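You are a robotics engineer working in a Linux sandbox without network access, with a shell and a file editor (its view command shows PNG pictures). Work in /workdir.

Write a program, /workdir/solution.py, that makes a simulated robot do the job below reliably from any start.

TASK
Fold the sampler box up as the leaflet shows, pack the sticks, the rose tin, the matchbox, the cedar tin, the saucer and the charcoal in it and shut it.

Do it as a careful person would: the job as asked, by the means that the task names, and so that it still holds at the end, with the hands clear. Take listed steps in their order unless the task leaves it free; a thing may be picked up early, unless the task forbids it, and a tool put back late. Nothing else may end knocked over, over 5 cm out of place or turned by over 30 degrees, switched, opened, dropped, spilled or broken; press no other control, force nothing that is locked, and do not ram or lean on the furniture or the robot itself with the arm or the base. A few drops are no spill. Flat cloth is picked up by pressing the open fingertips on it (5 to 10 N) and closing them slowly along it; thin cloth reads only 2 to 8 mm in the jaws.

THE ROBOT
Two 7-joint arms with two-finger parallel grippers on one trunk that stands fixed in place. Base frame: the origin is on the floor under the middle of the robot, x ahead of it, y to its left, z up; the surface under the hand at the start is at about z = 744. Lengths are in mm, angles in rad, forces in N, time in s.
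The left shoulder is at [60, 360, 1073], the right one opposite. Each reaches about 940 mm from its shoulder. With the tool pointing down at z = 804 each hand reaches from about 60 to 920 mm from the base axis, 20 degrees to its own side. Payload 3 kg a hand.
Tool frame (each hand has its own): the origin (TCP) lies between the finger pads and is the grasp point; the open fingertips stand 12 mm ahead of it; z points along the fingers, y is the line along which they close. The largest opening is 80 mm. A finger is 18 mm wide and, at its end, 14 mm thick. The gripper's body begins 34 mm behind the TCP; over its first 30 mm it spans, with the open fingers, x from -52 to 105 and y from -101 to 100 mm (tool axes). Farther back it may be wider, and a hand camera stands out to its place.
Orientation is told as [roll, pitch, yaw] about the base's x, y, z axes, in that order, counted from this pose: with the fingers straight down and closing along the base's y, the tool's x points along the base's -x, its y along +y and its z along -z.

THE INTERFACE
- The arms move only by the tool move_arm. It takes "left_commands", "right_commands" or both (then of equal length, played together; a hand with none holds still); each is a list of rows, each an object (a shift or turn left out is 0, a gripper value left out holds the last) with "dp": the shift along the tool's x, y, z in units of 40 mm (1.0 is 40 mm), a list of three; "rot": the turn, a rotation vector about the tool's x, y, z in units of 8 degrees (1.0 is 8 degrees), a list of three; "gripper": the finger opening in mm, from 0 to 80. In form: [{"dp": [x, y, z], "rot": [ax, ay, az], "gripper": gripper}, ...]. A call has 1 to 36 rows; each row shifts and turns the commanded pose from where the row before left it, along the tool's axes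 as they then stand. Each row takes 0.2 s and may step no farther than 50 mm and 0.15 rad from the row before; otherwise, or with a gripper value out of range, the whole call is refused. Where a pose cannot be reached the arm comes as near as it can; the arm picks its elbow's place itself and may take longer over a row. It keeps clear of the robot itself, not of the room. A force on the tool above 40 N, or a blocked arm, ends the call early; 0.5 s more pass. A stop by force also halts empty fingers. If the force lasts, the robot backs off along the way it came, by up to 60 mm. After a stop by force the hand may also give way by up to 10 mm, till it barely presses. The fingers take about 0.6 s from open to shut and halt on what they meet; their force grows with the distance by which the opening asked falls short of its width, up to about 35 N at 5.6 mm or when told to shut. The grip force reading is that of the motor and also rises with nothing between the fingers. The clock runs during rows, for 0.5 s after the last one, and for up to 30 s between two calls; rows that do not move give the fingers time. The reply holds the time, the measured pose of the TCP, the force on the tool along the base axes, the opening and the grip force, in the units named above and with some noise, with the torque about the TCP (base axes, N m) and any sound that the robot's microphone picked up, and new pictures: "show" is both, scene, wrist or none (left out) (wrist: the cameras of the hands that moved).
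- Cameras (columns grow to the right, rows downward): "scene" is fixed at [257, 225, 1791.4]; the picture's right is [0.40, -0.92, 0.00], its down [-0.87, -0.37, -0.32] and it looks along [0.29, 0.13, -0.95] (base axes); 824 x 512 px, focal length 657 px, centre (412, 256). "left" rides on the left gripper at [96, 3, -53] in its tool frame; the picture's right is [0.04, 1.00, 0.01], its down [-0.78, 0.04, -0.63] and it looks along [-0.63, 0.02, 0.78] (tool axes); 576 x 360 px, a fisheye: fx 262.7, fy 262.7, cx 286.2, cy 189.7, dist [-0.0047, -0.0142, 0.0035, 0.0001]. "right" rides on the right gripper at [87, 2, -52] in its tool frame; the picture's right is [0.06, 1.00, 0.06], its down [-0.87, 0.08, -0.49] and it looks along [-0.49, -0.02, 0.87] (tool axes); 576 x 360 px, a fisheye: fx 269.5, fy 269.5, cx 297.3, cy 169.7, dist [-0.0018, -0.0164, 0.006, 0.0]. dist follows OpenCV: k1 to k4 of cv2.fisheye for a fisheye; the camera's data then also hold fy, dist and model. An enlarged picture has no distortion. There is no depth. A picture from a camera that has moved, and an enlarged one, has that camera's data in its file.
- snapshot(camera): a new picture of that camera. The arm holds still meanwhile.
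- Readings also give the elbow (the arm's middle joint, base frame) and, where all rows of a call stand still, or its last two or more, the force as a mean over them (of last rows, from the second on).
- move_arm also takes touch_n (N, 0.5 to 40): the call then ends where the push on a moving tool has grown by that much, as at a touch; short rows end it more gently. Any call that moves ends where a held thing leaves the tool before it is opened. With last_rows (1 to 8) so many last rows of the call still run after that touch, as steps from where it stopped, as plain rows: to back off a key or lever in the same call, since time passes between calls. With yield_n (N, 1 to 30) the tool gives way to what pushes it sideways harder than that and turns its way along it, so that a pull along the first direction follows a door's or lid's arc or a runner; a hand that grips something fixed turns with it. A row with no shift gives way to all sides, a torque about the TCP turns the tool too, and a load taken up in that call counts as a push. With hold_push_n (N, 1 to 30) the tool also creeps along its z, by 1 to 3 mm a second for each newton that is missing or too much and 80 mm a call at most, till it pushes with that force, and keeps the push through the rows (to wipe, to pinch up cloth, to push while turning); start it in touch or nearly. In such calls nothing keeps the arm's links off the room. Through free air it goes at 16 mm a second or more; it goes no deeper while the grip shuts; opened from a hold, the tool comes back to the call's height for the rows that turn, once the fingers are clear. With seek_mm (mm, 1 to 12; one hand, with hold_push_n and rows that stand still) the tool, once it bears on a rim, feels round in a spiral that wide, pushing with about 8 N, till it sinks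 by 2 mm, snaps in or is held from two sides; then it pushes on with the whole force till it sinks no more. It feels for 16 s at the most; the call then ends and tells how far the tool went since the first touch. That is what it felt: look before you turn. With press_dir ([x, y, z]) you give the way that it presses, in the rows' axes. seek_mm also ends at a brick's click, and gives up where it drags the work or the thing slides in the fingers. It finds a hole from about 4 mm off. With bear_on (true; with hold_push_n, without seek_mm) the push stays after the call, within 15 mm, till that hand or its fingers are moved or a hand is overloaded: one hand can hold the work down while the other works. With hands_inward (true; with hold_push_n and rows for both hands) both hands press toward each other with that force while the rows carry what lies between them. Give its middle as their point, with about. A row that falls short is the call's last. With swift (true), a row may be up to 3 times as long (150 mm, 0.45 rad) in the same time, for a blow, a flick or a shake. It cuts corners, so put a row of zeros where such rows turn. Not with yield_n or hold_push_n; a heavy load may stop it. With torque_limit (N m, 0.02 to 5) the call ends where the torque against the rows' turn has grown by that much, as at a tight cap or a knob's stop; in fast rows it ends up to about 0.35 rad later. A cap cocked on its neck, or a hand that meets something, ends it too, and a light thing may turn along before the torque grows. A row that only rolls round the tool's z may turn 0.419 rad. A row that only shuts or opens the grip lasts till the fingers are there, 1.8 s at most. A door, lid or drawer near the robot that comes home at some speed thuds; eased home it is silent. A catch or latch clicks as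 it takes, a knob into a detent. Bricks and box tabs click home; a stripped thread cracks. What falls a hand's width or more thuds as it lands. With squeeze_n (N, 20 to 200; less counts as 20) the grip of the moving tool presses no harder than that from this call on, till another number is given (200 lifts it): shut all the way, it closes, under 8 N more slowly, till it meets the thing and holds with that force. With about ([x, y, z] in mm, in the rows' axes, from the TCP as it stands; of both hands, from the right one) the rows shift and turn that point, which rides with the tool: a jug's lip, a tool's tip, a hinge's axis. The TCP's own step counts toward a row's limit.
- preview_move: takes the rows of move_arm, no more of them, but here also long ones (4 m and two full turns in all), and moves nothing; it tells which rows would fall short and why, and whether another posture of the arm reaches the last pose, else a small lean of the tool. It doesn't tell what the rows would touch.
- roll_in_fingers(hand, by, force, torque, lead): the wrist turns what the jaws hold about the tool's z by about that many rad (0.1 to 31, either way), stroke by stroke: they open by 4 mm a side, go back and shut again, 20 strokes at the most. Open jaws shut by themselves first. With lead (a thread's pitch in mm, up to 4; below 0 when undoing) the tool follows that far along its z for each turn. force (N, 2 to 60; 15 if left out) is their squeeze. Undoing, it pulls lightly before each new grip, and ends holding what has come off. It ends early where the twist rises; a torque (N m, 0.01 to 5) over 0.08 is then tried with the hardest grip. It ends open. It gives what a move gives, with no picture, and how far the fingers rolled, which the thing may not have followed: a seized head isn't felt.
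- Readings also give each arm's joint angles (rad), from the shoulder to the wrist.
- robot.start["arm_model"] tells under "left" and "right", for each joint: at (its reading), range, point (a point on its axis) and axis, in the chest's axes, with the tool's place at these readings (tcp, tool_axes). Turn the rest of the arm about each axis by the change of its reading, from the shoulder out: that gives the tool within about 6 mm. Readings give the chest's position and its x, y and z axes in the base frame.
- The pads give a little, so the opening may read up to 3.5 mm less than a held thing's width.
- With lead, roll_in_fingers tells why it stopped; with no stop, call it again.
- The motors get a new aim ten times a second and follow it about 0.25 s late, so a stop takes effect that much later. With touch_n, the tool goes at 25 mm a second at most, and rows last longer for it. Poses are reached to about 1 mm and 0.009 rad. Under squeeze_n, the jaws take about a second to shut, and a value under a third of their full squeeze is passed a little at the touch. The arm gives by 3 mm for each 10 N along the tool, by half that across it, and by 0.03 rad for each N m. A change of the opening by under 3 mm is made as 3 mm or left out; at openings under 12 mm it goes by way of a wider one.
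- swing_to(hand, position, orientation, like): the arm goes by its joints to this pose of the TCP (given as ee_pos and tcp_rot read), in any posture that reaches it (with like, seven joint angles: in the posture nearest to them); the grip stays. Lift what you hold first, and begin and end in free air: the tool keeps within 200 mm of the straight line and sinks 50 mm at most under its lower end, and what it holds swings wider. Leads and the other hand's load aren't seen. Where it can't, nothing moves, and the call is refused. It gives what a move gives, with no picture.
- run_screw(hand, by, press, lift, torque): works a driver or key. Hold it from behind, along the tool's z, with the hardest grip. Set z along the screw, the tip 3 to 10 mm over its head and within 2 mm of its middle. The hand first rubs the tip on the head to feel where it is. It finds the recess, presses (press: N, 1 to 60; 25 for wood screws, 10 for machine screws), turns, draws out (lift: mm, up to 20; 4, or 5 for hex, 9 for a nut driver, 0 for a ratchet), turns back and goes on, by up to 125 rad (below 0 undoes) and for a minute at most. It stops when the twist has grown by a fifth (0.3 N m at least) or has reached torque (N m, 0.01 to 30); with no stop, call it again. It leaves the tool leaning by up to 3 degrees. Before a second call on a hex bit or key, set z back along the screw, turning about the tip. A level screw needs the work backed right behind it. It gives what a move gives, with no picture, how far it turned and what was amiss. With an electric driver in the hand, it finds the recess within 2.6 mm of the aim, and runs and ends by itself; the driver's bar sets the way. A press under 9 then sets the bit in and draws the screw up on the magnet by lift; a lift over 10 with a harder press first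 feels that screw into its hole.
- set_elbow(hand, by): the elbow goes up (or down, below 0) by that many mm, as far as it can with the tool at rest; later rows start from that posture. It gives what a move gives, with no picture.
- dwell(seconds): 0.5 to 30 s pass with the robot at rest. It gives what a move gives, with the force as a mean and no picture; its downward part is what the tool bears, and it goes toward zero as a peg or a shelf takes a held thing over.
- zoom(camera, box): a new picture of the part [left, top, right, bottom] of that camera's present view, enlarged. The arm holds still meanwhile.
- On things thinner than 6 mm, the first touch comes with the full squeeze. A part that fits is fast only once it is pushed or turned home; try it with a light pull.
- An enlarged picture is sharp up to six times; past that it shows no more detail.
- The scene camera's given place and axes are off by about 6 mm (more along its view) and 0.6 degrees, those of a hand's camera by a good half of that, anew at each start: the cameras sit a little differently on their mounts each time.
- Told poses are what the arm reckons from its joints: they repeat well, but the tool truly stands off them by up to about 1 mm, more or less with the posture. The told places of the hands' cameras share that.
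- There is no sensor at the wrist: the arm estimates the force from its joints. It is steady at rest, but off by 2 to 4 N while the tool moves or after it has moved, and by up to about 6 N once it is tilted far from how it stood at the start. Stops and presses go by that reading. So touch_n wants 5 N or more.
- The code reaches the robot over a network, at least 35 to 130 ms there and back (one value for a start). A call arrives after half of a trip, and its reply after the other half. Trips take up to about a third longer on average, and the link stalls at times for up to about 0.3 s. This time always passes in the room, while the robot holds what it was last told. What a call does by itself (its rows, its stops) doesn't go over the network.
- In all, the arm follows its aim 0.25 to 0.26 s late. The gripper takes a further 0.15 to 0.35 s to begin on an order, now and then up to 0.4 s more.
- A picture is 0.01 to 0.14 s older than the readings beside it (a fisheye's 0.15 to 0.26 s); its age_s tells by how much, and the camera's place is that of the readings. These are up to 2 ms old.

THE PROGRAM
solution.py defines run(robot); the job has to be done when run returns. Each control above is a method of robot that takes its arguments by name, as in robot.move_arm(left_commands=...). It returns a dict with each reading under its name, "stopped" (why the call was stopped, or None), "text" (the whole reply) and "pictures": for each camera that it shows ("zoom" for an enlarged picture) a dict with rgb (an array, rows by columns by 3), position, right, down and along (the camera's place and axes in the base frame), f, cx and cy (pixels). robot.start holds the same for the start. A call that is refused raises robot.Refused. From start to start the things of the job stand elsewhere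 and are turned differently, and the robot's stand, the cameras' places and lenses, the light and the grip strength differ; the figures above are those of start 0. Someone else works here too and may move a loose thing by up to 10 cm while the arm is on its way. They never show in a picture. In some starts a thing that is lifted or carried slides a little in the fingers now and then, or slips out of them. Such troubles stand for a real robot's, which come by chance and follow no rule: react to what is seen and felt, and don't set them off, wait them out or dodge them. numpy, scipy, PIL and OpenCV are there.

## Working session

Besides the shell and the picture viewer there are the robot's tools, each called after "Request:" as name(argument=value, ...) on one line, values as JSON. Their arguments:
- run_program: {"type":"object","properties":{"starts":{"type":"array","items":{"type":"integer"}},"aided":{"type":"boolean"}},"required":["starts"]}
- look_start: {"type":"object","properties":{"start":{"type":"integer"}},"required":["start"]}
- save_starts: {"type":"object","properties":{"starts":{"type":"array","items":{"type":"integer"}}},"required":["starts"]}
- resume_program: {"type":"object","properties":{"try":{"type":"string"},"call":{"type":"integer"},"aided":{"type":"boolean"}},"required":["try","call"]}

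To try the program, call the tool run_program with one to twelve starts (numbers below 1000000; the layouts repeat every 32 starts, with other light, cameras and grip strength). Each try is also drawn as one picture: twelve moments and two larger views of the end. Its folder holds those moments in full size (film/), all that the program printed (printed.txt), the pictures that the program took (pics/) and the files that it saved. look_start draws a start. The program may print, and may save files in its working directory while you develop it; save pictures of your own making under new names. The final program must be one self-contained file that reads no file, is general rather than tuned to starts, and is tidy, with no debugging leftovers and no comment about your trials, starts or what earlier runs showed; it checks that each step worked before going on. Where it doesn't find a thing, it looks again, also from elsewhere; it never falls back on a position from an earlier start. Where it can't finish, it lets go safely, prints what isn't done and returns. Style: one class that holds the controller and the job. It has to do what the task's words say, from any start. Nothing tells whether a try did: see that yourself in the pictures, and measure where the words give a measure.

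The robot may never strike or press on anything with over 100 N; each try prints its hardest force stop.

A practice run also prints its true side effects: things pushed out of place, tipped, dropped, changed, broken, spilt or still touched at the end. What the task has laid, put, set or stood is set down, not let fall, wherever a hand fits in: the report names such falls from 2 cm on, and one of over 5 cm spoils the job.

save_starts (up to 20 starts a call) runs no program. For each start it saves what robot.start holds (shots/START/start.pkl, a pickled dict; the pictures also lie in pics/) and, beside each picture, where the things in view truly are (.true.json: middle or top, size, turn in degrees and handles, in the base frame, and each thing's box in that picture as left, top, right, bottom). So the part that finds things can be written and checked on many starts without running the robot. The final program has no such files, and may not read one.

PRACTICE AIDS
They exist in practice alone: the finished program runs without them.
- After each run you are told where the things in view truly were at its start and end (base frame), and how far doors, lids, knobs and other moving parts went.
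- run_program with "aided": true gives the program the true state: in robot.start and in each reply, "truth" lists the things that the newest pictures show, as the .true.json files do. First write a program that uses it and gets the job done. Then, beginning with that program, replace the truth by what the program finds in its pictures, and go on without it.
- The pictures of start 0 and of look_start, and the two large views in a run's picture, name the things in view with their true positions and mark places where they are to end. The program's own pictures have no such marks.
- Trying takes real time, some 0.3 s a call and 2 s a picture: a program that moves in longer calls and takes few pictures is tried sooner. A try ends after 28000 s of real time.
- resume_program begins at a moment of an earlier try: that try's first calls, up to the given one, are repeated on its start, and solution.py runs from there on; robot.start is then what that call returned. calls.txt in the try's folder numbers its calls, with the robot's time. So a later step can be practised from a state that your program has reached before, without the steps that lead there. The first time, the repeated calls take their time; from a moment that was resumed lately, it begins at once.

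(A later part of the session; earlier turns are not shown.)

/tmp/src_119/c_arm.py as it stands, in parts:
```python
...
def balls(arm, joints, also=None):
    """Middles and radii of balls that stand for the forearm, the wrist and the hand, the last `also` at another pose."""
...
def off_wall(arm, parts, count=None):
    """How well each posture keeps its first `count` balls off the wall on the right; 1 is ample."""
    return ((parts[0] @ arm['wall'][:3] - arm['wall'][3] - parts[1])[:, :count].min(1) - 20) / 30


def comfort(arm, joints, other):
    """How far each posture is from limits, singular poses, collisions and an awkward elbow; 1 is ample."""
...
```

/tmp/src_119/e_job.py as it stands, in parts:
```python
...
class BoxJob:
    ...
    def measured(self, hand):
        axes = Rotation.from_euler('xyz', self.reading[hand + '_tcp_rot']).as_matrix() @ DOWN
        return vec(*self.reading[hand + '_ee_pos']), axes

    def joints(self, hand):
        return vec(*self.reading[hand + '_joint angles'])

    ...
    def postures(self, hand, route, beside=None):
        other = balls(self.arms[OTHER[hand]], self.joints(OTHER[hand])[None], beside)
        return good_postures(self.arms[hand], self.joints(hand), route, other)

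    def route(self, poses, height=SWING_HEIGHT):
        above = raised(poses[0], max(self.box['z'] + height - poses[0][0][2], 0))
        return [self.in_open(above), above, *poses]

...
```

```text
truly, at the start (base frame, mm): sampler box middle [435.0, 102.0, 748.0], turned 7.0 degrees; sticks middle [502.0, -186.0, 757.0], turned 56.0 degrees; sampler box inside top [435.0, 104.0, 750.0], turned 7.0 degrees; rose tin middle [644.0, -112.0, 758.0], turned 3.0 degrees; matchbox middle [410.0, -162.0, 755.0], turned -33.0 degrees; cedar tin middle [496.0, -316.0, 758.0], turned -159.0 degrees; saucer middle [582.0, -298.0, 755.0], turned -74.0 degrees; charcoal middle [673.0, -255.0, 757.0], turned -81.0 degrees; box leaflet middle [726.0, 160.0, 880.0], turned -79.0 degrees; sampler box right side middle [546.0, 115.0, 748.0], turned to 0.0 degrees (shut 90.0, open 0.0); sampler box right front ear middle [559.0, 3.0, 748.0], turned to -0.0 degrees (shut 90.0, open 0.0); sampler box right back ear middle [533.0, 225.0, 748.0], turned to 0.0 degrees (shut 90.0, open 0.0); sampler box front wall middle [448.0, -9.0, 748.0], turned to -0.0 degrees (shut 90.0, open 0.0); sampler box back wall middle [423.0, 212.0, 748.0], turned to -0.0 degrees (shut 90.0, open 0.0); sampler box wall top middle [451.0, -36.0, 748.0], turned to -0.0 degrees (shut 90.0, open 0.0); sampler box right lid wing middle [511.0, 332.0, 748.0], turned to 0.0 degrees (shut 90.0, open 0.0)
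truly, at the end (base frame, mm): sampler box inside top [517.0, 69.0, 750.0], turned 11.0 degrees; pink leaf bowl middle [465.0, 630.0, 762.0], turned -114.0 degrees; sampler box left front ear middle [476.0, -25.0, 773.0], turned to 89.6 degrees (shut 90.0, open 0.0); sampler box wall top middle [533.0, -14.0, 798.0], turned to 87.4 degrees (shut 90.0, open 0.0); sampler box front wall middle [534.0, -18.0, 773.0], turned to 89.4 degrees (shut 90.0, open 0.0); sampler box inner wall middle [532.0, -11.0, 774.0], turned to 91.8 degrees (shut 90.0, open 0.0); burner leaflet middle [591.0, 827.0, 880.0], turned -79.0 degrees; sampler box left side middle [432.0, 52.0, 773.0], turned to 89.6 degrees (shut 90.0, open 0.0); sampler box left lid wing middle [437.0, 57.0, 775.0], turned to 93.7 degrees (shut 90.0, open 0.0); sampler box lid middle [516.0, 75.0, 794.0], turned to 94.7 degrees (shut 90.0, open 0.0)
truly, parts that move: sampler box right side turns from 90 (shut) to 0 (open) degrees: 0 at the start, 0 to 134.4 on the way, 89.6 at the end; sampler box right front ear turns from 90 (shut) to 0 (open) degrees: -0 at the start, -0.2 to 91.5 on the way, 89.6 at the end; sampler box right back ear turns from 90 (shut) to 0 (open) degrees: 0 at the start, -0.3 to 90 on the way, 89.5 at the end; sampler box front wall turns from 90 (shut) to 0 (open) degrees: -0 at the start, -0 to 90.7 on the way, 89.4 at the end; sampler box back wall turns from 90 (shut) to 0 (open) degrees: -0 at the start, -2.6 to 90.5 on the way, 87.6 at the end; sampler box wall top turns from 90 (shut) to 0 (open) degrees: -0 at the start, -0 to 98.8 on the way, 87.4 at the end; sampler box right lid wing turns from 90 (shut) to 0 (open) degrees: 0 at the start, 0 to 172 on the way, 94.5 at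 the end; sampler box inner wall turns from 90 (shut) to 0 (open) degrees: 0 at the start, 0 to 108.6 on the way, 91.8 at the end

start 452: the program ran to its end; ended at 763 s after 527 calls; force stops 0; side effects: none; picture: runs/119_start452/film.png
truly, at the start (base frame, mm): sampler box middle [675.0, 105.0, 747.0], turned 28.0 degrees; sticks middle [693.0, -209.0, 755.0], turned 179.0 degrees; sampler box inside top [674.0, 107.0, 748.0], turned 28.0 degrees; rose tin middle [870.0, -168.0, 756.0], turned -9.0 degrees; matchbox middle [805.0, -341.0, 753.0], turned -177.0 degrees; cedar tin middle [878.0, -246.0, 756.0], turned -91.0 degrees; saucer middle [645.0, -152.0, 754.0], turned 55.0 degrees; charcoal middle [774.0, -133.0, 755.0], turned 77.0 degrees; sampler box left back ear middle [525.0, 150.0, 747.0], turned to 0.0 degrees (shut 90.0, open 0.0); sampler box left lid wing middle [481.0, 251.0, 747.0], turned to 0.0 degrees (shut 90.0, open 0.0); sampler box back wall middle [622.0, 203.0, 747.0], turned to -0.0 degrees (shut 90.0, open 0.0); sampler box lid middle [572.0, 296.0, 747.0], turned to 0.0 degrees (shut 90.0, open 0.0); sampler box left side middle [577.0, 52.0, 747.0], turned to 0.0 degrees (shut 90.0, open 0.0); sampler box lid flap middle [524.0, 386.0, 747.0], turned to 0.0 degrees (shut 90.0, open 0.0); sampler box right lid wing middle [659.0, 347.0, 747.0], turned to 0.0 degrees (shut 90.0, open 0.0); sampler box right back ear middle [720.0, 255.0, 747.0], turned to 0.0 degrees (shut 90.0, open 0.0)
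truly, at the end (base frame, mm): sampler box middle [625.0, 61.0, 747.0], turned 14.0 degrees; pink leaf bowl middle [636.0, 652.0, 760.0], turned -110.0 degrees; sampler box left front ear middle [590.0, -33.0, 772.0], turned to 89.6 degrees (shut 90.0, open 0.0); sampler box wall top middle [646.0, -20.0, 796.0], turned to 88.6 degrees (shut 90.0, open 0.0); sampler box front wall middle [646.0, -23.0, 772.0], turned to 89.4 degrees (shut 90.0, open 0.0); sampler box inner wall middle [645.0, -16.0, 772.0], turned to 90.5 degrees (shut 90.0, open 0.0); sampler box left side middle [541.0, 40.0, 772.0], turned to 89.6 degrees (shut 90.0, open 0.0); sampler box left lid wing middle [546.0, 46.0, 774.0], turned to 92.5 degrees (shut 90.0, open 0.0)
truly, parts that move: sampler box left back ear turns from 90 (shut) to 0 (open) degrees: 0 at the start, 0 to 91.1 on the way, 89.6 at the end; sampler box left lid wing turns from 90 (shut) to 0 (open) degrees: 0 at the start, 0 to 172 on the way, 92.5 at the end; sampler box back wall turns from 90 (shut) to 0 (open) degrees: -0 at the start, -2.4 to 90.5 on the way, 87.6 at the end; sampler box lid turns from 90 (shut) to 0 (open) degrees: 0 at the start, 0 to 94.7 on the way, 94.7 at the end; sampler box left side turns from 90 (shut) to 0 (open) degrees: 0 at the start, 0 to 133.2 on the way, 89.6 at the end; sampler box lid flap turns from 90 (shut) to 0 (open) degrees: 0 at the start, -0.1 to 110.5 on the way, 85 at the end; sampler box right lid wing turns from 90 (shut) to 0 (open) degrees: 0 at the start, 0 to 172 on the way, 92.2 at the end; sampler box right back ear turns from 90 (shut) to 0 (open) degrees: 0 at the start, 0 to 90.1 on the way, 89.6 at the end

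start 460: the program ran to its end; ended at 708 s after 488 calls; force stops 0; side effects: none; picture: runs/119_start460/film.png
truly, at the start (base frame, mm): sampler box middle [597.0, -31.0, 743.0], turned -24.0 degrees; sticks middle [701.0, -515.0, 751.0], turned -52.0 degrees; sampler box inside top [597.0, -29.0, 744.0], turned -24.0 degrees; rose tin middle [655.0, -266.0, 752.0], turned -36.0 degrees; matchbox middle [535.0, -310.0, 749.0], turned 46.0 degrees; cedar tin middle [493.0, -403.0, 752.0], turned 97.0 degrees; saucer middle [565.0, -428.0, 750.0], turned 14.0 degrees; charcoal middle [753.0, -377.0, 751.0], turned 124.0 degrees; sampler box left side middle [495.0, 14.0, 743.0], turned to 0.0 degrees (shut 90.0, open 0.0); sampler box front wall middle [552.0, -133.0, 743.0], turned to -0.0 degrees (shut 90.0, open 0.0); sampler box back wall middle [642.0, 71.0, 743.0], turned to -0.0 degrees (shut 90.0, open 0.0); sampler box wall top middle [541.0, -158.0, 743.0], turned to -0.0 degrees (shut 90.0, open 0.0); sampler box right side middle [698.0, -76.0, 743.0], turned to 0.0 degrees (shut 90.0, open 0.0); sampler box left front ear middle [450.0, -89.0, 743.0], turned to -0.0 degrees (shut 90.0, open 0.0); sampler box left back ear middle [540.0, 115.0, 743.0], turned to 0.0 degrees (shut 90.0, open 0.0); sampler box inner wall middle [529.0, -183.0, 743.0], turned to 0.0 degrees (shut 90.0, open 0.0)
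truly, at the end (base frame, mm): sampler box middle [532.0, -113.0, 743.0], turned -13.0 degrees; sampler box wall top middle [514.0, -195.0, 792.0], turned to 88.2 degrees (shut 90.0, open 0.0); sampler box left front ear middle [457.0, -182.0, 768.0], turned to 89.6 degrees (shut 90.0, open 0.0); sampler box front wall middle [513.0, -198.0, 767.0], turned to 89.4 degrees (shut 90.0, open 0.0); sampler box inner wall middle [514.0, -191.0, 768.0], turned to 91.0 degrees (shut 90.0, open 0.0); sampler box lid flap middle [515.0, -186.0, 765.0], turned to 85.0 degrees (shut 90.0, open 0.0); sampler box lid middle [533.0, -106.0, 788.0], turned to 94.7 degrees (shut 90.0, open 0.0); sampler box left side middle [447.0, -94.0, 767.0], turned to 89.6 degrees (shut 90.0, open 0.0); sampler box left lid wing middle [454.0, -91.0, 769.0], turned to 93.1 degrees (shut 90.0, open 0.0); sampler box right side middle [616.0, -132.0, 767.0], turned to 89.6 degrees (shut 90.0, open 0.0); green leaf bowl middle [639.0, 442.0, 756.0], turned -122.0 degrees; sampler box left back ear middle [492.0, -19.0, 767.0], turned to 89.6 degrees (shut 90.0, open 0.0); sampler box back wall middle [551.0, -28.0, 767.0], turned to 87.6 degrees (shut 90.0, open 0.0); yellow leaf bowl middle [703.0, 449.0, 756.0], turned -71.0 degrees; brown smoke-fall cone middle [690.0, 702.0, 762.0], turned 78.0 degrees
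truly, parts that move: sampler box left side turns from 90 (shut) to 0 (open) degrees: 0 at the start, 0 to 130.7 on the way, 89.6 at the end; sampler box front wall turns from 90 (shut) to 0 (open) degrees: -0 at the start, -0.1 to 90.6 on the way, 89.4 at the end; sampler box back wall turns from 90 (shut) to 0 (open) degrees: -0 at the start, -2.4 to 90.5 on the way, 87.6 at the end; sampler box wall top turns from 90 (shut) to 0 (open) degrees: -0 at the start, -0.1 to 98.9 on the way, 88.2 at the end; sampler box right side turns from 90 (shut) to 0 (open) degrees: 0 at the start, 0 to 134.3 on the way, 89.6 at the end; sampler box left front ear turns from 90 (shut) to 0 (open) degrees: -0 at the start, -0 to 109.3 on the way, 89.6 at the end; sampler box left back ear turns from 90 (shut) to 0 (open) degrees: 0 at the start, -0.1 to 90.6 on the way, 89.6 at the end; sampler box inner wall turns from 90 (shut) to 0 (open) degrees: 0 at the start, 0 to 109.2 on the way, 91 at the end

start 461: the program ran to its end; ended at 722 s after 475 calls; force stops 0; side effects: none; picture: runs/119_start461/film.png
truly, at the start (base frame, mm): sampler box middle [523.0, 68.0, 743.0], turned 6.0 degrees; sticks middle [540.0, -236.0, 752.0], turned 82.0 degrees; sampler box inside top [523.0, 70.0, 745.0], turned 6.0 degrees; rose tin middle [461.0, -243.0, 753.0], turned 53.0 degrees; matchbox middle [767.0, -218.0, 750.0], turned 65.0 degrees; cedar tin middle [608.0, -287.0, 753.0], turned -16.0 degrees; saucer middle [559.0, -356.0, 750.0], turned 43.0 degrees; charcoal middle [729.0, -320.0, 752.0], turned -134.0 degrees; sampler box front wall middle [535.0, -42.0, 743.0], turned to -0.0 degrees (shut 90.0, open 0.0); sampler box right side middle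 [634.0, 81.0, 743.0], turned to 0.0 degrees (shut 90.0, open 0.0); box leaflet middle [777.0, 85.0, 874.0], turned -86.0 degrees; sampler box wall top middle [538.0, -70.0, 743.0], turned to -0.0 degrees (shut 90.0, open 0.0); sampler box right front ear middle [646.0, -31.0, 743.0], turned to -0.0 degrees (shut 90.0, open 0.0); sampler box inner wall middle [541.0, -97.0, 743.0], turned to 0.0 degrees (shut 90.0, open 0.0); sampler box left side middle [413.0, 56.0, 743.0], turned to 0.0 degrees (shut 90.0, open 0.0); sampler box back wall middle [511.0, 179.0, 743.0], turned to -0.0 degrees (shut 90.0, open 0.0)
truly, at the end (base frame, mm): pink leaf bowl middle [576.0, 592.0, 757.0], turned -122.0 degrees; sampler box left front ear middle [502.0, -67.0, 768.0], turned to 89.6 degrees (shut 90.0, open 0.0); sampler box wall top middle [560.0, -64.0, 792.0], turned to 87.9 degrees (shut 90.0, open 0.0); sampler box front wall middle [560.0, -67.0, 768.0], turned to 89.4 degrees (shut 90.0, open 0.0); sampler box inner wall middle [559.0, -60.0, 768.0], turned to 91.3 degrees (shut 90.0, open 0.0); sampler box left side middle [468.0, 15.0, 768.0], turned to 89.6 degrees (shut 90.0, open 0.0); sampler box left lid wing middle [474.0, 19.0, 770.0], turned to 93.0 degrees (shut 90.0, open 0.0); sampler box lid middle [555.0, 26.0, 789.0], turned to 94.7 degrees (shut 90.0, open 0.0); burner leaflet middle [726.0, 771.0, 874.0], turned -87.0 degrees; sampler box right side middle [642.0, 24.0, 768.0], turned to 89.6 degrees (shut 90.0, open 0.0); sampler box left back ear middle [491.0, 99.0, 768.0], turned to 89.5 degrees (shut 90.0, open 0.0)
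truly, parts that move: sampler box front wall turns from 90 (shut) to 0 (open) degrees: -0 at the start, -0.1 to 90.8 on the way, 89.4 at the end; sampler box right side turns from 90 (shut) to 0 (open) degrees: 0 at the start, 0 to 134.4 on the way, 89.6 at the end; sampler box wall top turns from 90 (shut) to 0 (open) degrees: -0 at the start, -0 to 98.7 on the way, 87.9 at the end; sampler box right front ear turns from 90 (shut) to 0 (open) degrees: -0 at the start, -0.2 to 94.6 on the way, 89.6 at the end; sampler box inner wall turns from 90 (shut) to 0 (open) degrees: 0 at the start, 0 to 108.5 on the way, 91.3 at the end; sampler box left side turns from 90 (shut) to 0 (open) degrees: 0 at the start, 0 to 133.6 on the way, 89.6 at the end; sampler box back wall turns from 90 (shut) to 0 (open) degrees: -0 at the start, -2.5 to 90.5 on the way, 87.6 at the end; sampler box lid turns from 90 (shut) to 0 (open) degrees: 0 at the start, -1.7 to 94.7 on the way, 94.7 at the end
raise the near side: stopped in row 8 (right hand): the arm was blocked (forearm on something outside); the commanded pose is now the measured one
raise the near side: stopped in row 4 (right hand): the arm was blocked; the commanded pose is now the measured one

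start 476: the program ran to its end; ended at 735 s after 489 calls; force stops 0; side effects: none; picture: runs/119_start476/film.png
truly, at the start (base frame, mm): sampler box middle [526.0, 90.0, 740.0], turned 30.0 degrees; sticks middle [530.0, -243.0, 748.0], turned -42.0 degrees; sampler box inside top [525.0, 91.0, 741.0], turned 30.0 degrees; rose tin middle [712.0, -206.0, 749.0], turned 84.0 degrees; matchbox middle [831.0, -215.0, 746.0], turned -134.0 degrees; cedar tin middle [522.0, -323.0, 749.0], turned 15.0 degrees; saucer middle [487.0, -129.0, 746.0], turned 50.0 degrees; charcoal middle [647.0, -372.0, 748.0], turned 66.0 degrees; sampler box left side middle [430.0, 35.0, 740.0], turned to 0.0 degrees (shut 90.0, open 0.0); sampler box back wall middle [471.0, 186.0, 740.0], turned to -0.0 degrees (shut 90.0, open 0.0); sampler box left back ear middle [375.0, 131.0, 740.0], turned to 0.0 degrees (shut 90.0, open 0.0); sampler box front wall middle [581.0, -7.0, 740.0], turned to -0.0 degrees (shut 90.0, open 0.0); sampler box left front ear middle [485.0, -63.0, 740.0], turned to -0.0 degrees (shut 90.0, open 0.0); sampler box wall top middle [595.0, -31.0, 740.0], turned to -0.0 degrees (shut 90.0, open 0.0); sampler box right side middle [623.0, 145.0, 740.0], turned to 0.0 degrees (shut 90.0, open 0.0); sampler box inner wall middle [608.0, -55.0, 740.0], turned to -0.0 degrees (shut 90.0, open 0.0)
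truly, at the end (base frame, mm): green leaf bowl middle [364.0, 559.0, 753.0], turned -99.0 degrees; sampler box left front ear middle [494.0, -63.0, 764.0], turned to 89.6 degrees (shut 90.0, open 0.0); sampler box wall top middle [551.0, -52.0, 789.0], turned to 87.8 degrees (shut 90.0, open 0.0); sampler box front wall middle [551.0, -56.0, 764.0], turned to 89.4 degrees (shut 90.0, open 0.0); sampler box inner wall middle [550.0, -49.0, 765.0], turned to 91.4 degrees (shut 90.0, open 0.0); sampler box left side middle [450.0, 14.0, 764.0], turned to 89.6 degrees (shut 90.0, open 0.0); sampler box left lid wing middle [455.0, 19.0, 766.0], turned to 93.4 degrees (shut 90.0, open 0.0); burner leaflet middle [665.0, 790.0, 871.0], turned -79.0 degrees; sampler box lid middle [534.0, 37.0, 785.0], turned to 94.7 degrees (shut 90.0, open 0.0); sampler box right side middle [620.0, 46.0, 764.0], turned to 89.6 degrees (shut 90.0, open 0.0); sampler box left back ear middle [462.0, 101.0, 764.0], turned to 89.6 degrees (shut 90.0, open 0.0)
truly, parts that move: sampler box left side turns from 90 (shut) to 0 (open) degrees: 0 at the start, 0 to 131.7 on the way, 89.6 at the end; sampler box back wall turns from 90 (shut) to 0 (open) degrees: -0 at the start, -2.4 to 90.5 on the way, 87.6 at the end; sampler box left back ear turns from 90 (shut) to 0 (open) degrees: 0 at the start, -0.2 to 90.9 on the way, 89.6 at the end; sampler box front wall turns from 90 (shut) to 0 (open) degrees: -0 at the start, -0 to 90.8 on the way, 89.4 at the end; sampler box left front ear turns from 90 (shut) to 0 (open) degrees: -0 at the start, -0.1 to 108.7 on the way, 89.6 at the end; sampler box wall top turns from 90 (shut) to 0 (open) degrees: -0 at the start, -0.3 to 98.9 on the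 way, 87.8 at the end; sampler box right side turns from 90 (shut) to 0 (open) degrees: 0 at the start, 0 to 134 on the way, 89.6 at the end; sampler box inner wall turns from 90 (shut) to 0 (open) degrees: -0 at the start, -0 to 109 on the way, 91.4 at the end
fold the front wall: the front wall stands at -2 degrees

start 478: the program ran to its end; ended at 736 s after 491 calls; force stops 0; side effects: none; picture: runs/119_start478/film.png
truly, at the start (base frame, mm): sampler box middle [453.0, 62.0, 735.0], turned -5.0 degrees; sticks middle [546.0, -298.0, 744.0], turned -7.0 degrees; sampler box inside top [453.0, 63.0, 737.0], turned -5.0 degrees; rose tin middle [406.0, -373.0, 745.0], turned 23.0 degrees; matchbox middle [746.0, -334.0, 742.0], turned -73.0 degrees; cedar tin middle [416.0, -221.0, 745.0], turned 131.0 degrees; saucer middle [503.0, -418.0, 742.0], turned 24.0 degrees; charcoal middle [581.0, -413.0, 744.0], turned 48.0 degrees; sampler box right front ear middle [554.0, -60.0, 735.0], turned to -0.0 degrees (shut 90.0, open 0.0); sampler box front wall middle [443.0, -49.0, 735.0], turned to -0.0 degrees (shut 90.0, open 0.0); sampler box wall top middle [441.0, -77.0, 735.0], turned to -0.0 degrees (shut 90.0, open 0.0); sampler box inner wall middle [439.0, -104.0, 735.0], turned to 0.0 degrees (shut 90.0, open 0.0); sampler box right side middle [563.0, 52.0, 735.0], turned to 0.0 degrees (shut 90.0, open 0.0); box leaflet middle [753.0, 8.0, 867.0], turned -96.0 degrees; sampler box left front ear middle [332.0, -41.0, 735.0], turned to -0.0 degrees (shut 90.0, open 0.0); sampler box left side middle [342.0, 71.0, 735.0], turned to -0.0 degrees (shut 90.0, open 0.0)
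truly, at the end (base frame, mm): sampler box middle [470.0, -2.0, 735.0], turned -8.0 degrees; sampler box inside top [471.0, 0.0, 737.0], turned -8.0 degrees; green leaf bowl middle [471.0, 540.0, 748.0], turned -117.0 degrees; yellow leaf bowl middle [563.0, 529.0, 748.0], turned -82.0 degrees; sampler box wall top middle [459.0, -84.0, 785.0], turned to 88.5 degrees (shut 90.0, open 0.0); sampler box front wall middle [459.0, -88.0, 760.0], turned to 89.4 degrees (shut 90.0, open 0.0); sampler box inner wall middle [460.0, -81.0, 760.0], turned to 90.7 degrees (shut 90.0, open 0.0); sampler box lid flap middle [460.0, -76.0, 758.0], turned to 85.0 degrees (shut 90.0, open 0.0); sampler box left front ear middle [402.0, -77.0, 760.0], turned to 89.6 degrees (shut 90.0, open 0.0); pink leaf bowl middle [648.0, 519.0, 748.0], turned -132.0 degrees; blue pond dish middle [619.0, 693.0, 748.0], turned -97.0 degrees; sampler box lid middle [471.0, 5.0, 781.0], turned to 94.7 degrees (shut 90.0, open 0.0); sampler box right side middle [556.0, -13.0, 760.0], turned to 89.6 degrees (shut 90.0, open 0.0); sampler box left side middle [385.0, 10.0, 760.0], turned to 89.6 degrees (shut 90.0, open 0.0); sampler box left lid wing middle [391.0, 14.0, 762.0], turned to 93.1 degrees (shut 90.0, open 0.0); sampler box back wall middle [482.0, 85.0, 760.0], turned to 87.6 degrees (shut 90.0, open 0.0)
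truly, parts that move: sampler box right front ear turns from 90 (shut) to 0 (open) degrees: -0 at the start, -0.3 to 91.1 on the way, 89.6 at the end; sampler box front wall turns from 90 (shut) to 0 (open) degrees: -0 at the start, -0.1 to 90.6 on the way, 89.4 at the end; sampler box wall top turns from 90 (shut) to 0 (open) degrees: -0 at the start, -0 to 98.8 on the way, 88.5 at the end; sampler box inner wall turns from 90 (shut) to 0 (open) degrees: 0 at the start, 0 to 108.5 on the way, 90.7 at the end; sampler box right side turns from 90 (shut) to 0 (open) degrees: 0 at the start, 0 to 134.5 on the way, 89.6 at the end; sampler box left front ear turns from 90 (shut) to 0 (open) degrees: -0 at the start, -0 to 108.9 on the way, 89.6 at the end; sampler box left side turns from 90 (shut) to 0 (open) degrees: -0 at the start, -0 to 132.8 on the way, 89.6 at the end; sampler box lid turns from 90 (shut) to 0 (open) degrees: 0 at the start, 0 to 94.7 on the way, 94.7 at the end
pack the cedar tin: something slipped out of the fingers
```

```bash
cd /workdir
awk '$1>55 && $1<125 {printf "%s:%s:%s ", $1,$2,substr($4,1,5)}' runs/119_start461/calls.txt; MF=3 STOP=raise_far_side dev/build
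```

```text
56:98.5:move_ 57:100.9:swing 58:101.9:set_e 59:103.0:move_ 60:104.3:move_ 61:105.9:dwell 62:106.7:swing 63:107.7:set_e 64:108.7:set_e 65:109.6:move_ 66:112.2:swing 67:113.8:move_ 68:113.8:snaps 69:113.9:snaps 70:121.4:swing 71:126.7:swing 72:127.7:move_ 73:127.7:snaps 74:127.8:snaps 75:136.9:swing 76:139.5:swing 77:141.4:move_ 78:143.0:move_ 79:143.9:move_ 80:146.3:move_ 81:147.8:move_ 82:147.9:snaps 83:148.0:snaps 84:149.2:move_ 85:151.5:swing 86:153.4:move_ 87:154.3:move_ 88:157.7:swing 89:159.5:move_ 90:162.8:move_ 91:166.0:move_ 92:166.1:snaps 93:166.2:snaps 94:169.0:move_ 95:169.1:snaps 96:169.2:snaps 97:171.4:move_ 98:173.4:move_ 99:175.1:move_ 100:177.1:move_ 101:177.1:snaps 102:177.2:snaps 103:178.5:move_ 104:180.5:swing 105:181.6:move_ 106:181.7:snaps 107:181.7:snaps 108:184.2:move_ 109:186.4:move_ 110:188.1:move_ 111:190.1:move_ 112:190.2:snaps 113:190.2:snaps 114:192.8:move_ 115:192.8:snaps 116:192.9:snaps 117:194.8:move_ 118:196.6:move_ 119:197.9:move_ 120:199.6:move_ 121:201.1:move_ 122:201.1:snaps 123:201.2:snaps 124:202.6:set_e 
```

```bash
cd /workdir; cat > dev/x.py <<'E'

_move=Dev.move
def move(s,left=(),right=(),**k):
    def pr(t):
        a=s.arms['right']; q=s.joints('right')[None]
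        s.p('      '+t,s.reading['right_joint angles'],f0(s.reading['right_elbow']),'wall %.2f %.2f'%(off_wall(a,balls(a,q),3)[0],off_wall(a,balls(a,q))[0]),'comf %.2f'%comfort(a,q,None)[0])
    if right: pr('q0')
    try: return _move(s,left,right,**k)
    finally:
        if right: pr('q1')
Dev.move=move
E
X=dev/x.py MF=3 STOP=raise_far_side dev/build
```

```text
(no output)
```

Request:
run_program(starts=[461], aided=true)

```text
start 461: the program ran to its end; ended at 127 s after 80 calls; force stops 0; side effects: sampler left side is still touched; picture: runs/120_start461/film.png
truly, at the start (base frame, mm): sampler box middle [523.0, 68.0, 743.0], turned 6.0 degrees; sticks middle [540.0, -236.0, 752.0], turned 82.0 degrees; sampler box inside top [523.0, 70.0, 745.0], turned 6.0 degrees; rose tin middle [461.0, -243.0, 753.0], turned 53.0 degrees; matchbox middle [767.0, -218.0, 750.0], turned 65.0 degrees; cedar tin middle [608.0, -287.0, 753.0], turned -16.0 degrees; saucer middle [559.0, -356.0, 750.0], turned 43.0 degrees; charcoal middle [729.0, -320.0, 752.0], turned -134.0 degrees; sampler box front wall middle [535.0, -42.0, 743.0], turned to -0.0 degrees (shut 90.0, open 0.0); sampler box right side middle [634.0, 81.0, 743.0], turned to 0.0 degrees (shut 90.0, open 0.0); box leaflet middle [777.0, 85.0, 874.0], turned -86.0 degrees; sampler box wall top middle [538.0, -70.0, 743.0], turned to -0.0 degrees (shut 90.0, open 0.0); sampler box right front ear middle [646.0, -31.0, 743.0], turned to -0.0 degrees (shut 90.0, open 0.0); sampler box inner wall middle [541.0, -97.0, 743.0], turned to 0.0 degrees (shut 90.0, open 0.0); sampler box left side middle [413.0, 56.0, 743.0], turned to 0.0 degrees (shut 90.0, open 0.0); sampler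 box back wall middle [511.0, 179.0, 743.0], turned to -0.0 degrees (shut 90.0, open 0.0)
truly, at the end (base frame, mm): sampler box middle [475.0, 62.0, 743.0], turned 5.0 degrees; sticks middle [540.0, -236.0, 752.0], turned 82.0 degrees; sampler box inside top [475.0, 64.0, 745.0], turned 5.0 degrees; rose tin middle [461.0, -243.0, 753.0], turned 53.0 degrees; matchbox middle [767.0, -218.0, 750.0], turned 65.0 degrees; cedar tin middle [608.0, -287.0, 753.0], turned -16.0 degrees; saucer middle [559.0, -356.0, 750.0], turned 43.0 degrees; charcoal middle [729.0, -320.0, 752.0], turned -134.0 degrees; sampler box left side middle [380.0, 54.0, 766.0], turned to 68.1 degrees (shut 90.0, open 0.0); sampler box left front ear middle [389.0, -58.0, 766.0], turned to 0.0 degrees (shut 90.0, open 0.0); sampler box left back ear middle [370.0, 164.0, 766.0], turned to 0.0 degrees (shut 90.0, open 0.0); sampler box front wall middle [485.0, -48.0, 743.0], turned to 0.0 degrees (shut 90.0, open 0.0); sampler box right lid wing middle [556.0, 291.0, 743.0], turned to 0.0 degrees (shut 90.0, open 0.0); sampler box lid middle [456.0, 279.0, 743.0], turned to 0.0 degrees (shut 90.0, open 0.0); sampler box wall top middle [487.0, -76.0, 743.0], turned to -0.0 degrees (shut 90.0, open 0.0); sampler box back wall middle [465.0, 173.0, 743.0], turned to 0.0 degrees (shut 90.0, open 0.0)
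truly, parts that move: sampler box front wall turns from 90 (shut) to 0 (open) degrees: -0 at the start, -0 to -0 on the way, 0 at the end; sampler box right side turns from 90 (shut) to 0 (open) degrees: 0 at the start, 0 to 0 on the way, 0 at the end; sampler box wall top turns from 90 (shut) to 0 (open) degrees: -0 at the start, -0 to -0 on the way, -0 at the end; sampler box right front ear turns from 90 (shut) to 0 (open) degrees: -0 at the start, -0 to -0 on the way, 0 at the end; sampler box inner wall turns from 90 (shut) to 0 (open) degrees: 0 at the start, 0 to 0 on the way, 0 at the end; sampler box left side turns from 90 (shut) to 0 (open) degrees: 0 at the start, 0 to 133.3 on the way, 68.1 at the end; sampler box back wall turns from 90 (shut) to 0 (open) degrees: -0 at the start, -0 to -0 on the way, 0 at the end; sampler box lid turns from 90 (shut) to 0 (open) degrees: 0 at the start, 0 to 0 on the way, 0 at the end
```

```bash
cd /workdir; sed -n '/== raise_near/,$p' runs/120_start461/log.txt | cut -c1-150 | head -14; cat >> dev/x.py <<'E'
def swing(s,hand,route,beside=None):
    s.aim[hand]=s.measured(hand); s.p('swing',hand,f0(s.aim[hand][0]),f0(route[0][0]),f0(route[1][0]),[(p.round(2).tolist(),round(float(w),2)) for p,w in s.postures(hand,route)[:3]]); return True
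Dev.swing=swing
E
N=$(grep -o "raise_near_side MARK [0-9]*" runs/120_start461/log.txt | cut -d' ' -f3); X=dev/x.py MF=0 STOP=raise_far_side dev/build 120_start461 $N
```

```text
== raise_near_side MARK 43 58s
    m #44 travel l[90 319 148] F[-1 -1 1] w80.0 [-1.4 0.8 1.4 2.3 -1.1 1.0 0.7] [173 586 1280]
    m #45 travel r[98 -166 149] F[0 0 1] w80.0 [-0.4 0.6 0.8 2.1 -1.3 0.5 -1.9] [287 -388 1307]
      q0 [-0.396, 0.583, 0.85, 2.072, -1.293, 0.511, -1.862] [287 -388 1307] wall 1.21 1.21 comf 1.00
    m #46 draw_to_edge:16 l[90 319 15] F[1 1 0] w0.0 r[96 -166 19] F[1 -1 1] w0.0 c375
      q1 [-0.218, 0.845, 0.632, 1.941, -1.662, 0.463, -1.571] [344 -373 1233] wall 1.53 1.53 comf 1.00
      q0 [-0.218, 0.845, 0.632, 1.941, -1.662, 0.463, -1.571] [344 -373 1233] wall 1.53 1.53 comf 1.00
    m #47 draw_to_edge:16 l[91 319 1] F[2 -1 -0] w0.0 r[96 -167 4] F[1 1 2] w0.0 c377
      q1 [-0.202, 0.878, 0.613, 1.918, -1.695, 0.459, -1.546] [350 -371 1223] wall 1.59 1.59 comf 1.00
      q0 [-0.202, 0.878, 0.613, 1.918, -1.695, 0.459, -1.546] [350 -371 1223] wall 1.59 1.59 comf 1.00
    m #48 draw_to_edge:16 l[85 319 1] F[-2 -1 1] w0.0 r[92 -167 4] F[2 0 -1] w0.0 c378
      q1 [-0.201, 0.869, 0.611, 1.932, -1.705, 0.457, -1.531] [349 -371 1225] wall 1.60 1.60 comf 1.00
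      q0 [-0.201, 0.869, 0.611, 1.932, -1.705, 0.457, -1.531] [349 -371 1225] wall 1.60 1.60 comf 1.00
    m #49 draw_to_edge:18 l[84 320 2] F[-1 -3 -0] w0.0 r[92 -167 7] F[4 -1 5] w0.0 c381
```

Request:
resume_program(try="119_start461", call=57, aided=true)

```text
start 461: the program ran to its end; ended at 113 s after 12 calls; force stops 0; side effects: none; picture: runs/121_start461/film.png
truly, at the start (base frame, mm): sampler box middle [523.0, 68.0, 743.0], turned 6.0 degrees; sticks middle [540.0, -236.0, 752.0], turned 82.0 degrees; sampler box inside top [523.0, 70.0, 745.0], turned 6.0 degrees; rose tin middle [461.0, -243.0, 753.0], turned 53.0 degrees; matchbox middle [767.0, -218.0, 750.0], turned 65.0 degrees; cedar tin middle [608.0, -287.0, 753.0], turned -16.0 degrees; saucer middle [559.0, -356.0, 750.0], turned 43.0 degrees; charcoal middle [729.0, -320.0, 752.0], turned -134.0 degrees; sampler box front wall middle [535.0, -42.0, 743.0], turned to -0.0 degrees (shut 90.0, open 0.0); sampler box right side middle [634.0, 81.0, 743.0], turned to 0.0 degrees (shut 90.0, open 0.0); box leaflet middle [777.0, 85.0, 874.0], turned -86.0 degrees; sampler box wall top middle [538.0, -70.0, 743.0], turned to -0.0 degrees (shut 90.0, open 0.0); sampler box right front ear middle [646.0, -31.0, 743.0], turned to -0.0 degrees (shut 90.0, open 0.0); sampler box inner wall middle [541.0, -97.0, 743.0], turned to 0.0 degrees (shut 90.0, open 0.0); sampler box left side middle [413.0, 56.0, 743.0], turned to 0.0 degrees (shut 90.0, open 0.0); sampler box back wall middle [511.0, 179.0, 743.0], turned to -0.0 degrees (shut 90.0, open 0.0)
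truly, at the end (base frame, mm): sampler box middle [495.0, 68.0, 743.0], turned 6.0 degrees; sticks middle [540.0, -236.0, 752.0], turned 82.0 degrees; sampler box inside top [494.0, 70.0, 745.0], turned 6.0 degrees; rose tin middle [461.0, -243.0, 753.0], turned 53.0 degrees; matchbox middle [767.0, -218.0, 750.0], turned 65.0 degrees; cedar tin middle [608.0, -287.0, 753.0], turned -16.0 degrees; saucer middle [559.0, -356.0, 750.0], turned 43.0 degrees; charcoal middle [729.0, -320.0, 752.0], turned -134.0 degrees; sampler box right front ear middle [616.0, -33.0, 743.0], turned to 0.0 degrees (shut 90.0, open 0.0); sampler box lid flap middle [464.0, 385.0, 743.0], turned to 0.0 degrees (shut 90.0, open 0.0); sampler box inner wall middle [511.0, -98.0, 743.0], turned to 0.0 degrees (shut 90.0, open 0.0); sampler box wall top middle [508.0, -70.0, 743.0], turned to -0.0 degrees (shut 90.0, open 0.0); sampler box right lid wing middle [574.0, 297.0, 743.0], turned to 0.0 degrees (shut 90.0, open 0.0); sampler box front wall middle [505.0, -43.0, 743.0], turned to -0.0 degrees (shut 90.0, open 0.0); sampler box lid middle [474.0, 284.0, 743.0], turned to 0.0 degrees (shut 90.0, open 0.0); sampler box right side middle [605.0, 79.0, 743.0], turned to 0.0 degrees (shut 90.0, open 0.0)
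truly, parts that move: sampler box front wall turns from 90 (shut) to 0 (open) degrees: -0 at the start, -0 to -0 on the way, -0 at the end; sampler box right side turns from 90 (shut) to 0 (open) degrees: 0 at the start, 0 to 0 on the way, 0 at the end; sampler box wall top turns from 90 (shut) to 0 (open) degrees: -0 at the start, -0 to -0 on the way, -0 at the end; sampler box right front ear turns from 90 (shut) to 0 (open) degrees: -0 at the start, -0 to -0 on the way, 0 at the end; sampler box inner wall turns from 90 (shut) to 0 (open) degrees: 0 at the start, 0 to 0 on the way, 0 at the end; sampler box left side turns from 90 (shut) to 0 (open) degrees: 0 at the start, 0 to 0 on the way, -0 at the end; sampler box back wall turns from 90 (shut) to 0 (open) degrees: -0 at the start, -0 to -0 on the way, -0 at the end; sampler box lid turns from 90 (shut) to 0 (open) degrees: 0 at the start, 0 to 0 on the way, 0 at the end
raise the near side stopped in row 9 (right hand): the arm was blocked (forearm on something outside); the commanded pose is now the measured one
```

```bash
cd /workdir; cut -c1-330 runs/121_start461/log.txt | head -30; grep -h "survey" runs/120_start461/log.txt | tail -1 | cut -c1-200
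```

```text
== raise_near_side MARK 43 0s
swing left [434 294 1024] [578 396 902] [578 396 902] [([-1.44, 0.83, 1.4, 2.28, -1.08, 0.97, 0.75], 1.77), ([-1.41, 0.71, 1.35, 2.29, -0.97, 0.87, 0.7], 1.75), ([-1.4, 0.69, 1.34, 2.3, -0.96, 0.86, 0.69], 1.75)]
    m #43 travel l[-64 233 270] F[-0 -0 -0] w0.0 [-1.7 1.1 2.0 2.6 -1.0 1.4 -0.6] [101 639 1238]
swing right [581 -92 800] [633 -87 902] [633 -87 902] []
    m #43 travel r[44 -167 47] F[-0 0 0] w0.0 [2.6 -0.9 -2.1 2.1 -1.8 0.7 -1.5] [334 -450 1227]
      q0 [2.58, -0.93, -2.126, 2.149, -1.841, 0.738, -1.517] [334 -450 1227] wall -0.66 -0.66 comf -0.66
    m #44 draw_to_edge:16 l[90 319 15] F[-1 -2 2] w0.0 r[98 -168 20] F[1 -0 0] w0.0 c378
      q1 [2.637, -1.087, -2.164, 1.957, -1.855, 0.754, -1.641] [357 -446 1179] wall -0.49 -0.49 comf -0.49
      q0 [2.637, -1.087, -2.164, 1.957, -1.855, 0.754, -1.641] [357 -446 1179] wall -0.49 -0.49 comf -0.49
    m #45 draw_to_edge:16 l[89 319 1] F[-1 -1 2] w0.0 r[97 -167 5] F[1 -0 -0] w0.0 c379
      q1 [2.653, -1.115, -2.185, 1.939, -1.887, 0.75, -1.625] [361 -443 1169] wall -0.43 -0.43 comf -0.43
      q0 [2.653, -1.115, -2.185, 1.939, -1.887, 0.75, -1.625] [361 -443 1169] wall -0.43 -0.43 comf -0.43
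    m #47 draw_to_edge:16 l[85 320 1] F[1 -2 1] w0.0 r[93 -167 5] F[1 0 0] w0.0 c381
      q1 [2.683, -1.068, -2.227, 1.95, -1.868, 0.709, -1.597] [359 -435 1181] wall -0.21 -0.21 comf -0.21
      q0 [2.683, -1.068, -2.227, 1.95, -1.868, 0.709, -1.597] [359 -435 1181] wall -0.21 -0.21 comf -0.21
  ! #49 ['the right forearm leant on something, up to 41 N', 'hardest press of base, trunk or arm so far: 39 N']
    m #49 draw_to_edge:18 l[103 321 1] F[-1 1 -1] w0.0 r[122 -161 7] F[-1 1 0] w0.0 c378
      q1 [2.644, -1.038, -2.196, 2.051, -1.92, 0.74, -1.508] [353 -443 1192] wall -0.46 -0.46 comf -0.46
!! SETBACK stopped in row 9 (right hand): the arm was blocked (forearm on something outside); the commanded pose is now the measured one [('raise_near_side', 1387), ('draw_to_edge', 1369), ('move', 1010)]
  L #52 setback  err[25.3 0.7 -0.7] y2.2
!! FAIL RuntimeError('dev stop') [('attempt', 2161), ('report', 2297)]
  ! q left [-1.269, 1.037, 1.061, 2.276, -1.471, 0.833, 0.939]
  ! q right [2.644, -1.038, -2.196, 2.051, -1.92, 0.74, -1.508]
  L #55 fail  err[25.3 0.7 -0.7] y2.2
  L #26 survey edge 170 skew 2.5 leaf -210([424 -211]) err[-0.8 -0.7 -0.7] y-0.3
```

```bash
cd /workdir; awk '$1>24 && $1<58 {printf "%s:%s:%s ", $1,$2,substr($4,1,5)}' runs/119_start461/calls.txt; echo; grep -h DRIFT runs/11[14]_*/log.txt | cut -c1-200 | head -30; grep -h "travel r" runs/11[14]_*/log.txt | awk '{gsub(/\[/,"",$11); q=$11<0?-$11:$11; if(q>2.2)n++; t++} END{print n,t}'; grep -h "leant\|hardest press" runs/*/log.txt | cut -c1-150 | head
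```

```text
25:38.0:move_ 26:39.2:move_ 27:42.2:move_ 28:44.9:swing 29:46.0:move_ 30:52.2:swing 31:53.2:move_ 32:53.2:snaps 33:59.6:swing 34:60.5:move_ 35:60.7:snaps 36:62.9:move_ 37:65.2:swing 38:67.3:swing 39:68.8:move_ 40:68.9:snaps 41:69.0:snaps 42:78.5:swing 43:80.7:swing 44:82.7:move_ 45:84.2:move_ 46:85.2:set_e 47:86.1:move_ 48:87.1:set_e 49:89.1:move_ 50:90.6:dwell 51:92.4:move_ 52:93.3:set_e 53:94.3:set_e 54:96.0:move_ 55:97.2:move_ 56:98.5:move_ 57:100.9:swing 
  ! DRIFT #213 l [2.525, -0.862, -2.162, 2.618, -1.084, 0.45, -0.349] pred [2.47, -0.67, -2.03, 2.58, -1.1, 0.37, -0.34] got [2.349, -0.878, -1.932, 2.55, -1.309, 0.564, -0.225]
  ! DRIFT #133 r [0.707, 0.314, -0.119, 2.429, 0.813, 0.318, -1.606] pred [1.82, 0.49, -0.95, 2.74, -0.21, -0.1, -0.26] got [1.822, 0.494, -0.927, 2.745, -0.068, -0.11, -0.367]
  ! DRIFT #147 r [0.826, 0.283, -0.197, 2.48, 0.897, 0.311, -1.637] pred [1.92, 0.47, -1.01, 2.78, -0.23, -0.09, -0.2] got [1.937, 0.485, -0.977, 2.782, -0.049, -0.093, -0.325]
  ! DRIFT #94 r [1.114, -0.068, -0.335, 2.911, -1.684, 0.215, 1.408] pred [1.15, -0.45, -0.33, 3.04, -1.08, 0.4, 0.79] got [1.466, -0.503, -0.682, 3.033, -1.274, 0.531, 0.92]
  ! DRIFT #474 l [0.127, 0.031, -0.255, 2.531, 0.679, 0.74, -0.63] pred [0.09, 0.39, -0.17, 2.44, 1.04, 0.58, -0.98] got [-0.04, 0.382, -0.038, 2.452, 0.991, 0.545, -0.949]
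  ! DRIFT #148 r [0.899, 0.368, -0.091, 2.32, 0.696, 0.386, -1.573] pred [1.92, 0.48, -0.87, 2.68, -0.2, -0.1, -0.39] got [1.932, 0.489, -0.855, 2.677, -0.082, -0.112, -0.482]
  ! DRIFT #147 r [0.091, 0.302, 0.356, 2.51, 0.506, 0.251, -1.552] pred [1.5, 0.43, -1.0, 2.56, -1.87, -0.12, 0.99] got [1.827, 0.726, -1.236, 2.724, -1.112, -0.394, 0.449]
  ! DRIFT #223 l [-2.471, 0.833, 2.15, 2.674, -0.756, 1.14, -0.749] pred [-2.53, 0.6, 2.48, 2.66, -0.43, 1.02, 0.5] got [-2.389, 0.66, 2.353, 2.644, -0.525, 1.061, 0.579]
  ! DRIFT #132 r [1.025, 0.311, -0.148, 2.443, 0.855, 0.281, -1.501] pred [2.11, 0.49, -0.95, 2.69, -0.19, 0.01, -0.14] got [2.136, 0.51, -0.939, 2.695, -0.047, 0.0, -0.239]
  ! DRIFT #188 r [0.967, 0.286, -0.216, 2.468, 0.874, 0.33, -1.653] pred [2.04, 0.47, -1.01, 2.79, -0.23, -0.11, -0.24] got [2.049, 0.478, -0.986, 2.793, -0.08, -0.122, -0.349]
  ! DRIFT #242 l [2.358, -0.805, -2.115, 2.669, -1.037, 0.424, -0.323] pred [2.26, -0.63, -1.95, 2.62, -1.01, 0.38, -0.35] got [2.19, -0.752, -1.894, 2.602, -1.168, 0.492, -0.258]
  ! DRIFT #531 l [2.613, -0.773, -2.382, 2.178, -0.48, 0.314, 0.627] pred [2.73, -0.64, -2.44, 2.15, -0.5, 0.46, 0.74] got [2.576, -0.761, -2.288, 2.122, -0.778, 0.553, 0.93]
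  ! DRIFT #133 r [0.7, 0.311, -0.126, 2.436, 0.829, 0.321, -1.632] pred [1.8, 0.49, -0.95, 2.76, -0.18, -0.12, -0.3] got [1.81, 0.49, -0.918, 2.761, -0.019, -0.129, -0.422]
  ! DRIFT #69 l [2.759, -1.162, -2.066, 1.892, -0.922, 1.009, -0.593] pred [2.79, -0.94, -2.21, 2.15, -1.45, 0.58, -0.14] got [2.683, -1.077, -2.093, 2.142, -1.541, 0.726, -0.143]
  ! DRIFT #94 r [1.08, -0.094, -0.241, 2.943, -1.648, 0.229, 1.428] pred [1.15, -0.49, -0.26, 3.04, -1.01, 0.42, 0.8] got [1.37, -0.346, -0.532, 3.033, -1.347, 0.391, 1.08]
  ! DRIFT #158 l [2.506, -0.944, -2.065, 2.597, -1.189, 0.548, -0.22] pred [2.44, -0.79, -1.92, 2.54, -1.2, 0.52, -0.23] got [2.384, -0.913, -1.873, 2.532, -1.302, 0.62, -0.182]
  ! DRIFT #96 r [0.105, -0.04, 0.44, 2.733, -0.71, 0.15, -0.532] pred [0.25, 0.49, 0.38, 2.38, -1.68, 0.3, 0.43] got [0.382, 0.468, 0.253, 2.379, -1.672, 0.246, 0.454]
  ! DRIFT #166 r [0.527, 0.408, 0.026, 2.271, 0.592, 0.4, -1.607] pred [1.55, 0.49, -0.78, 2.67, -0.17, -0.19, -0.56] got [1.557, 0.487, -0.754, 2.676, -0.047, -0.19, -0.648]
  ! DRIFT #189 r [0.913, 0.365, -0.117, 2.318, 0.714, 0.393, -1.602] pred [1.91, 0.48, -0.87, 2.69, -0.15, -0.12, -0.45] got [1.908, 0.482, -0.836, 2.691, -0.016, -0.136, -0.555]
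  ! DRIFT #47 r [-2.271, -0.351, 2.595, 2.693, 0.909, 0.232, -1.806] pred [-2.37, -0.43, 2.72, 2.65, 1.05, 0.2, -1.92] got [-2.185, -0.476, 2.553, 2.627, 1.189, 0.281, -2.012]
  ! DRIFT #153 r [0.117, 0.304, 0.344, 2.508, 0.531, 0.243, -1.552] pred [1.92, 0.79, -1.35, 2.67, -1.27, -0.46, 0.62] got [1.813, 0.682, -1.211, 2.723, -1.075, -0.354, 0.414]
  ! DRIFT #108 r [0.202, -0.044, 0.485, 2.679, -0.716, 0.276, -0.279] pred [0.35, 0.49, 0.4, 2.34, -1.47, 0.39, 0.45] got [0.48, 0.466, 0.281, 2.349, -1.426, 0.339, 0.44]
  ! DRIFT #229 r [0.939, 0.283, -0.187, 2.468, 0.852, 0.323, -1.639] pred [2.04, 0.47, -1.03, 2.78, -0.32, -0.11, -0.18] got [2.054, 0.478, -0.997, 2.791, -0.12, -0.122, -0.323]
  ! DRIFT #163 r [0.407, 0.358, 0.168, 2.356, 0.503, 0.3, -1.342] pred [1.55, 0.42, -0.83, 2.57, -0.86, 0.04, 0.23] got [1.66, 0.463, -0.908, 2.601, -0.707, -0.012, 0.124]
16 683
  ! #28 ['the right forearm leant on something, up to 60 N', 'stopped (right hand): the arm was blocked; the commanded pose is now the measured one']
  ! #41 ['the right forearm leant on something, up to 66 N', 'stopped (right hand): the arm was blocked; the commanded pose is now the measured one']
  ! #53 ['the right forearm leant on something, up to 79 N', 'hardest press of base, trunk or arm so far: 46 N', 'stopped (right hand): the arm was bl
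  ! #57 ['hardest press of base, trunk or arm so far: 46 N']
  ! #58 ['hardest press of base, trunk or arm so far: 46 N']
  ! #59 ['hardest press of base, trunk or arm so far: 46 N']
  ! #60 ['hardest press of base, trunk or arm so far: 46 N']
  ! #61 ['hardest press of base, trunk or arm so far: 46 N']
  ! #64 ['hardest press of base, trunk or arm so far: 46 N']
  ! #65 ['the right forearm leant on something, up to 64 N', 'hardest press of base, trunk or arm so far: 46 N', 'stopped (right hand): the arm was bl
```

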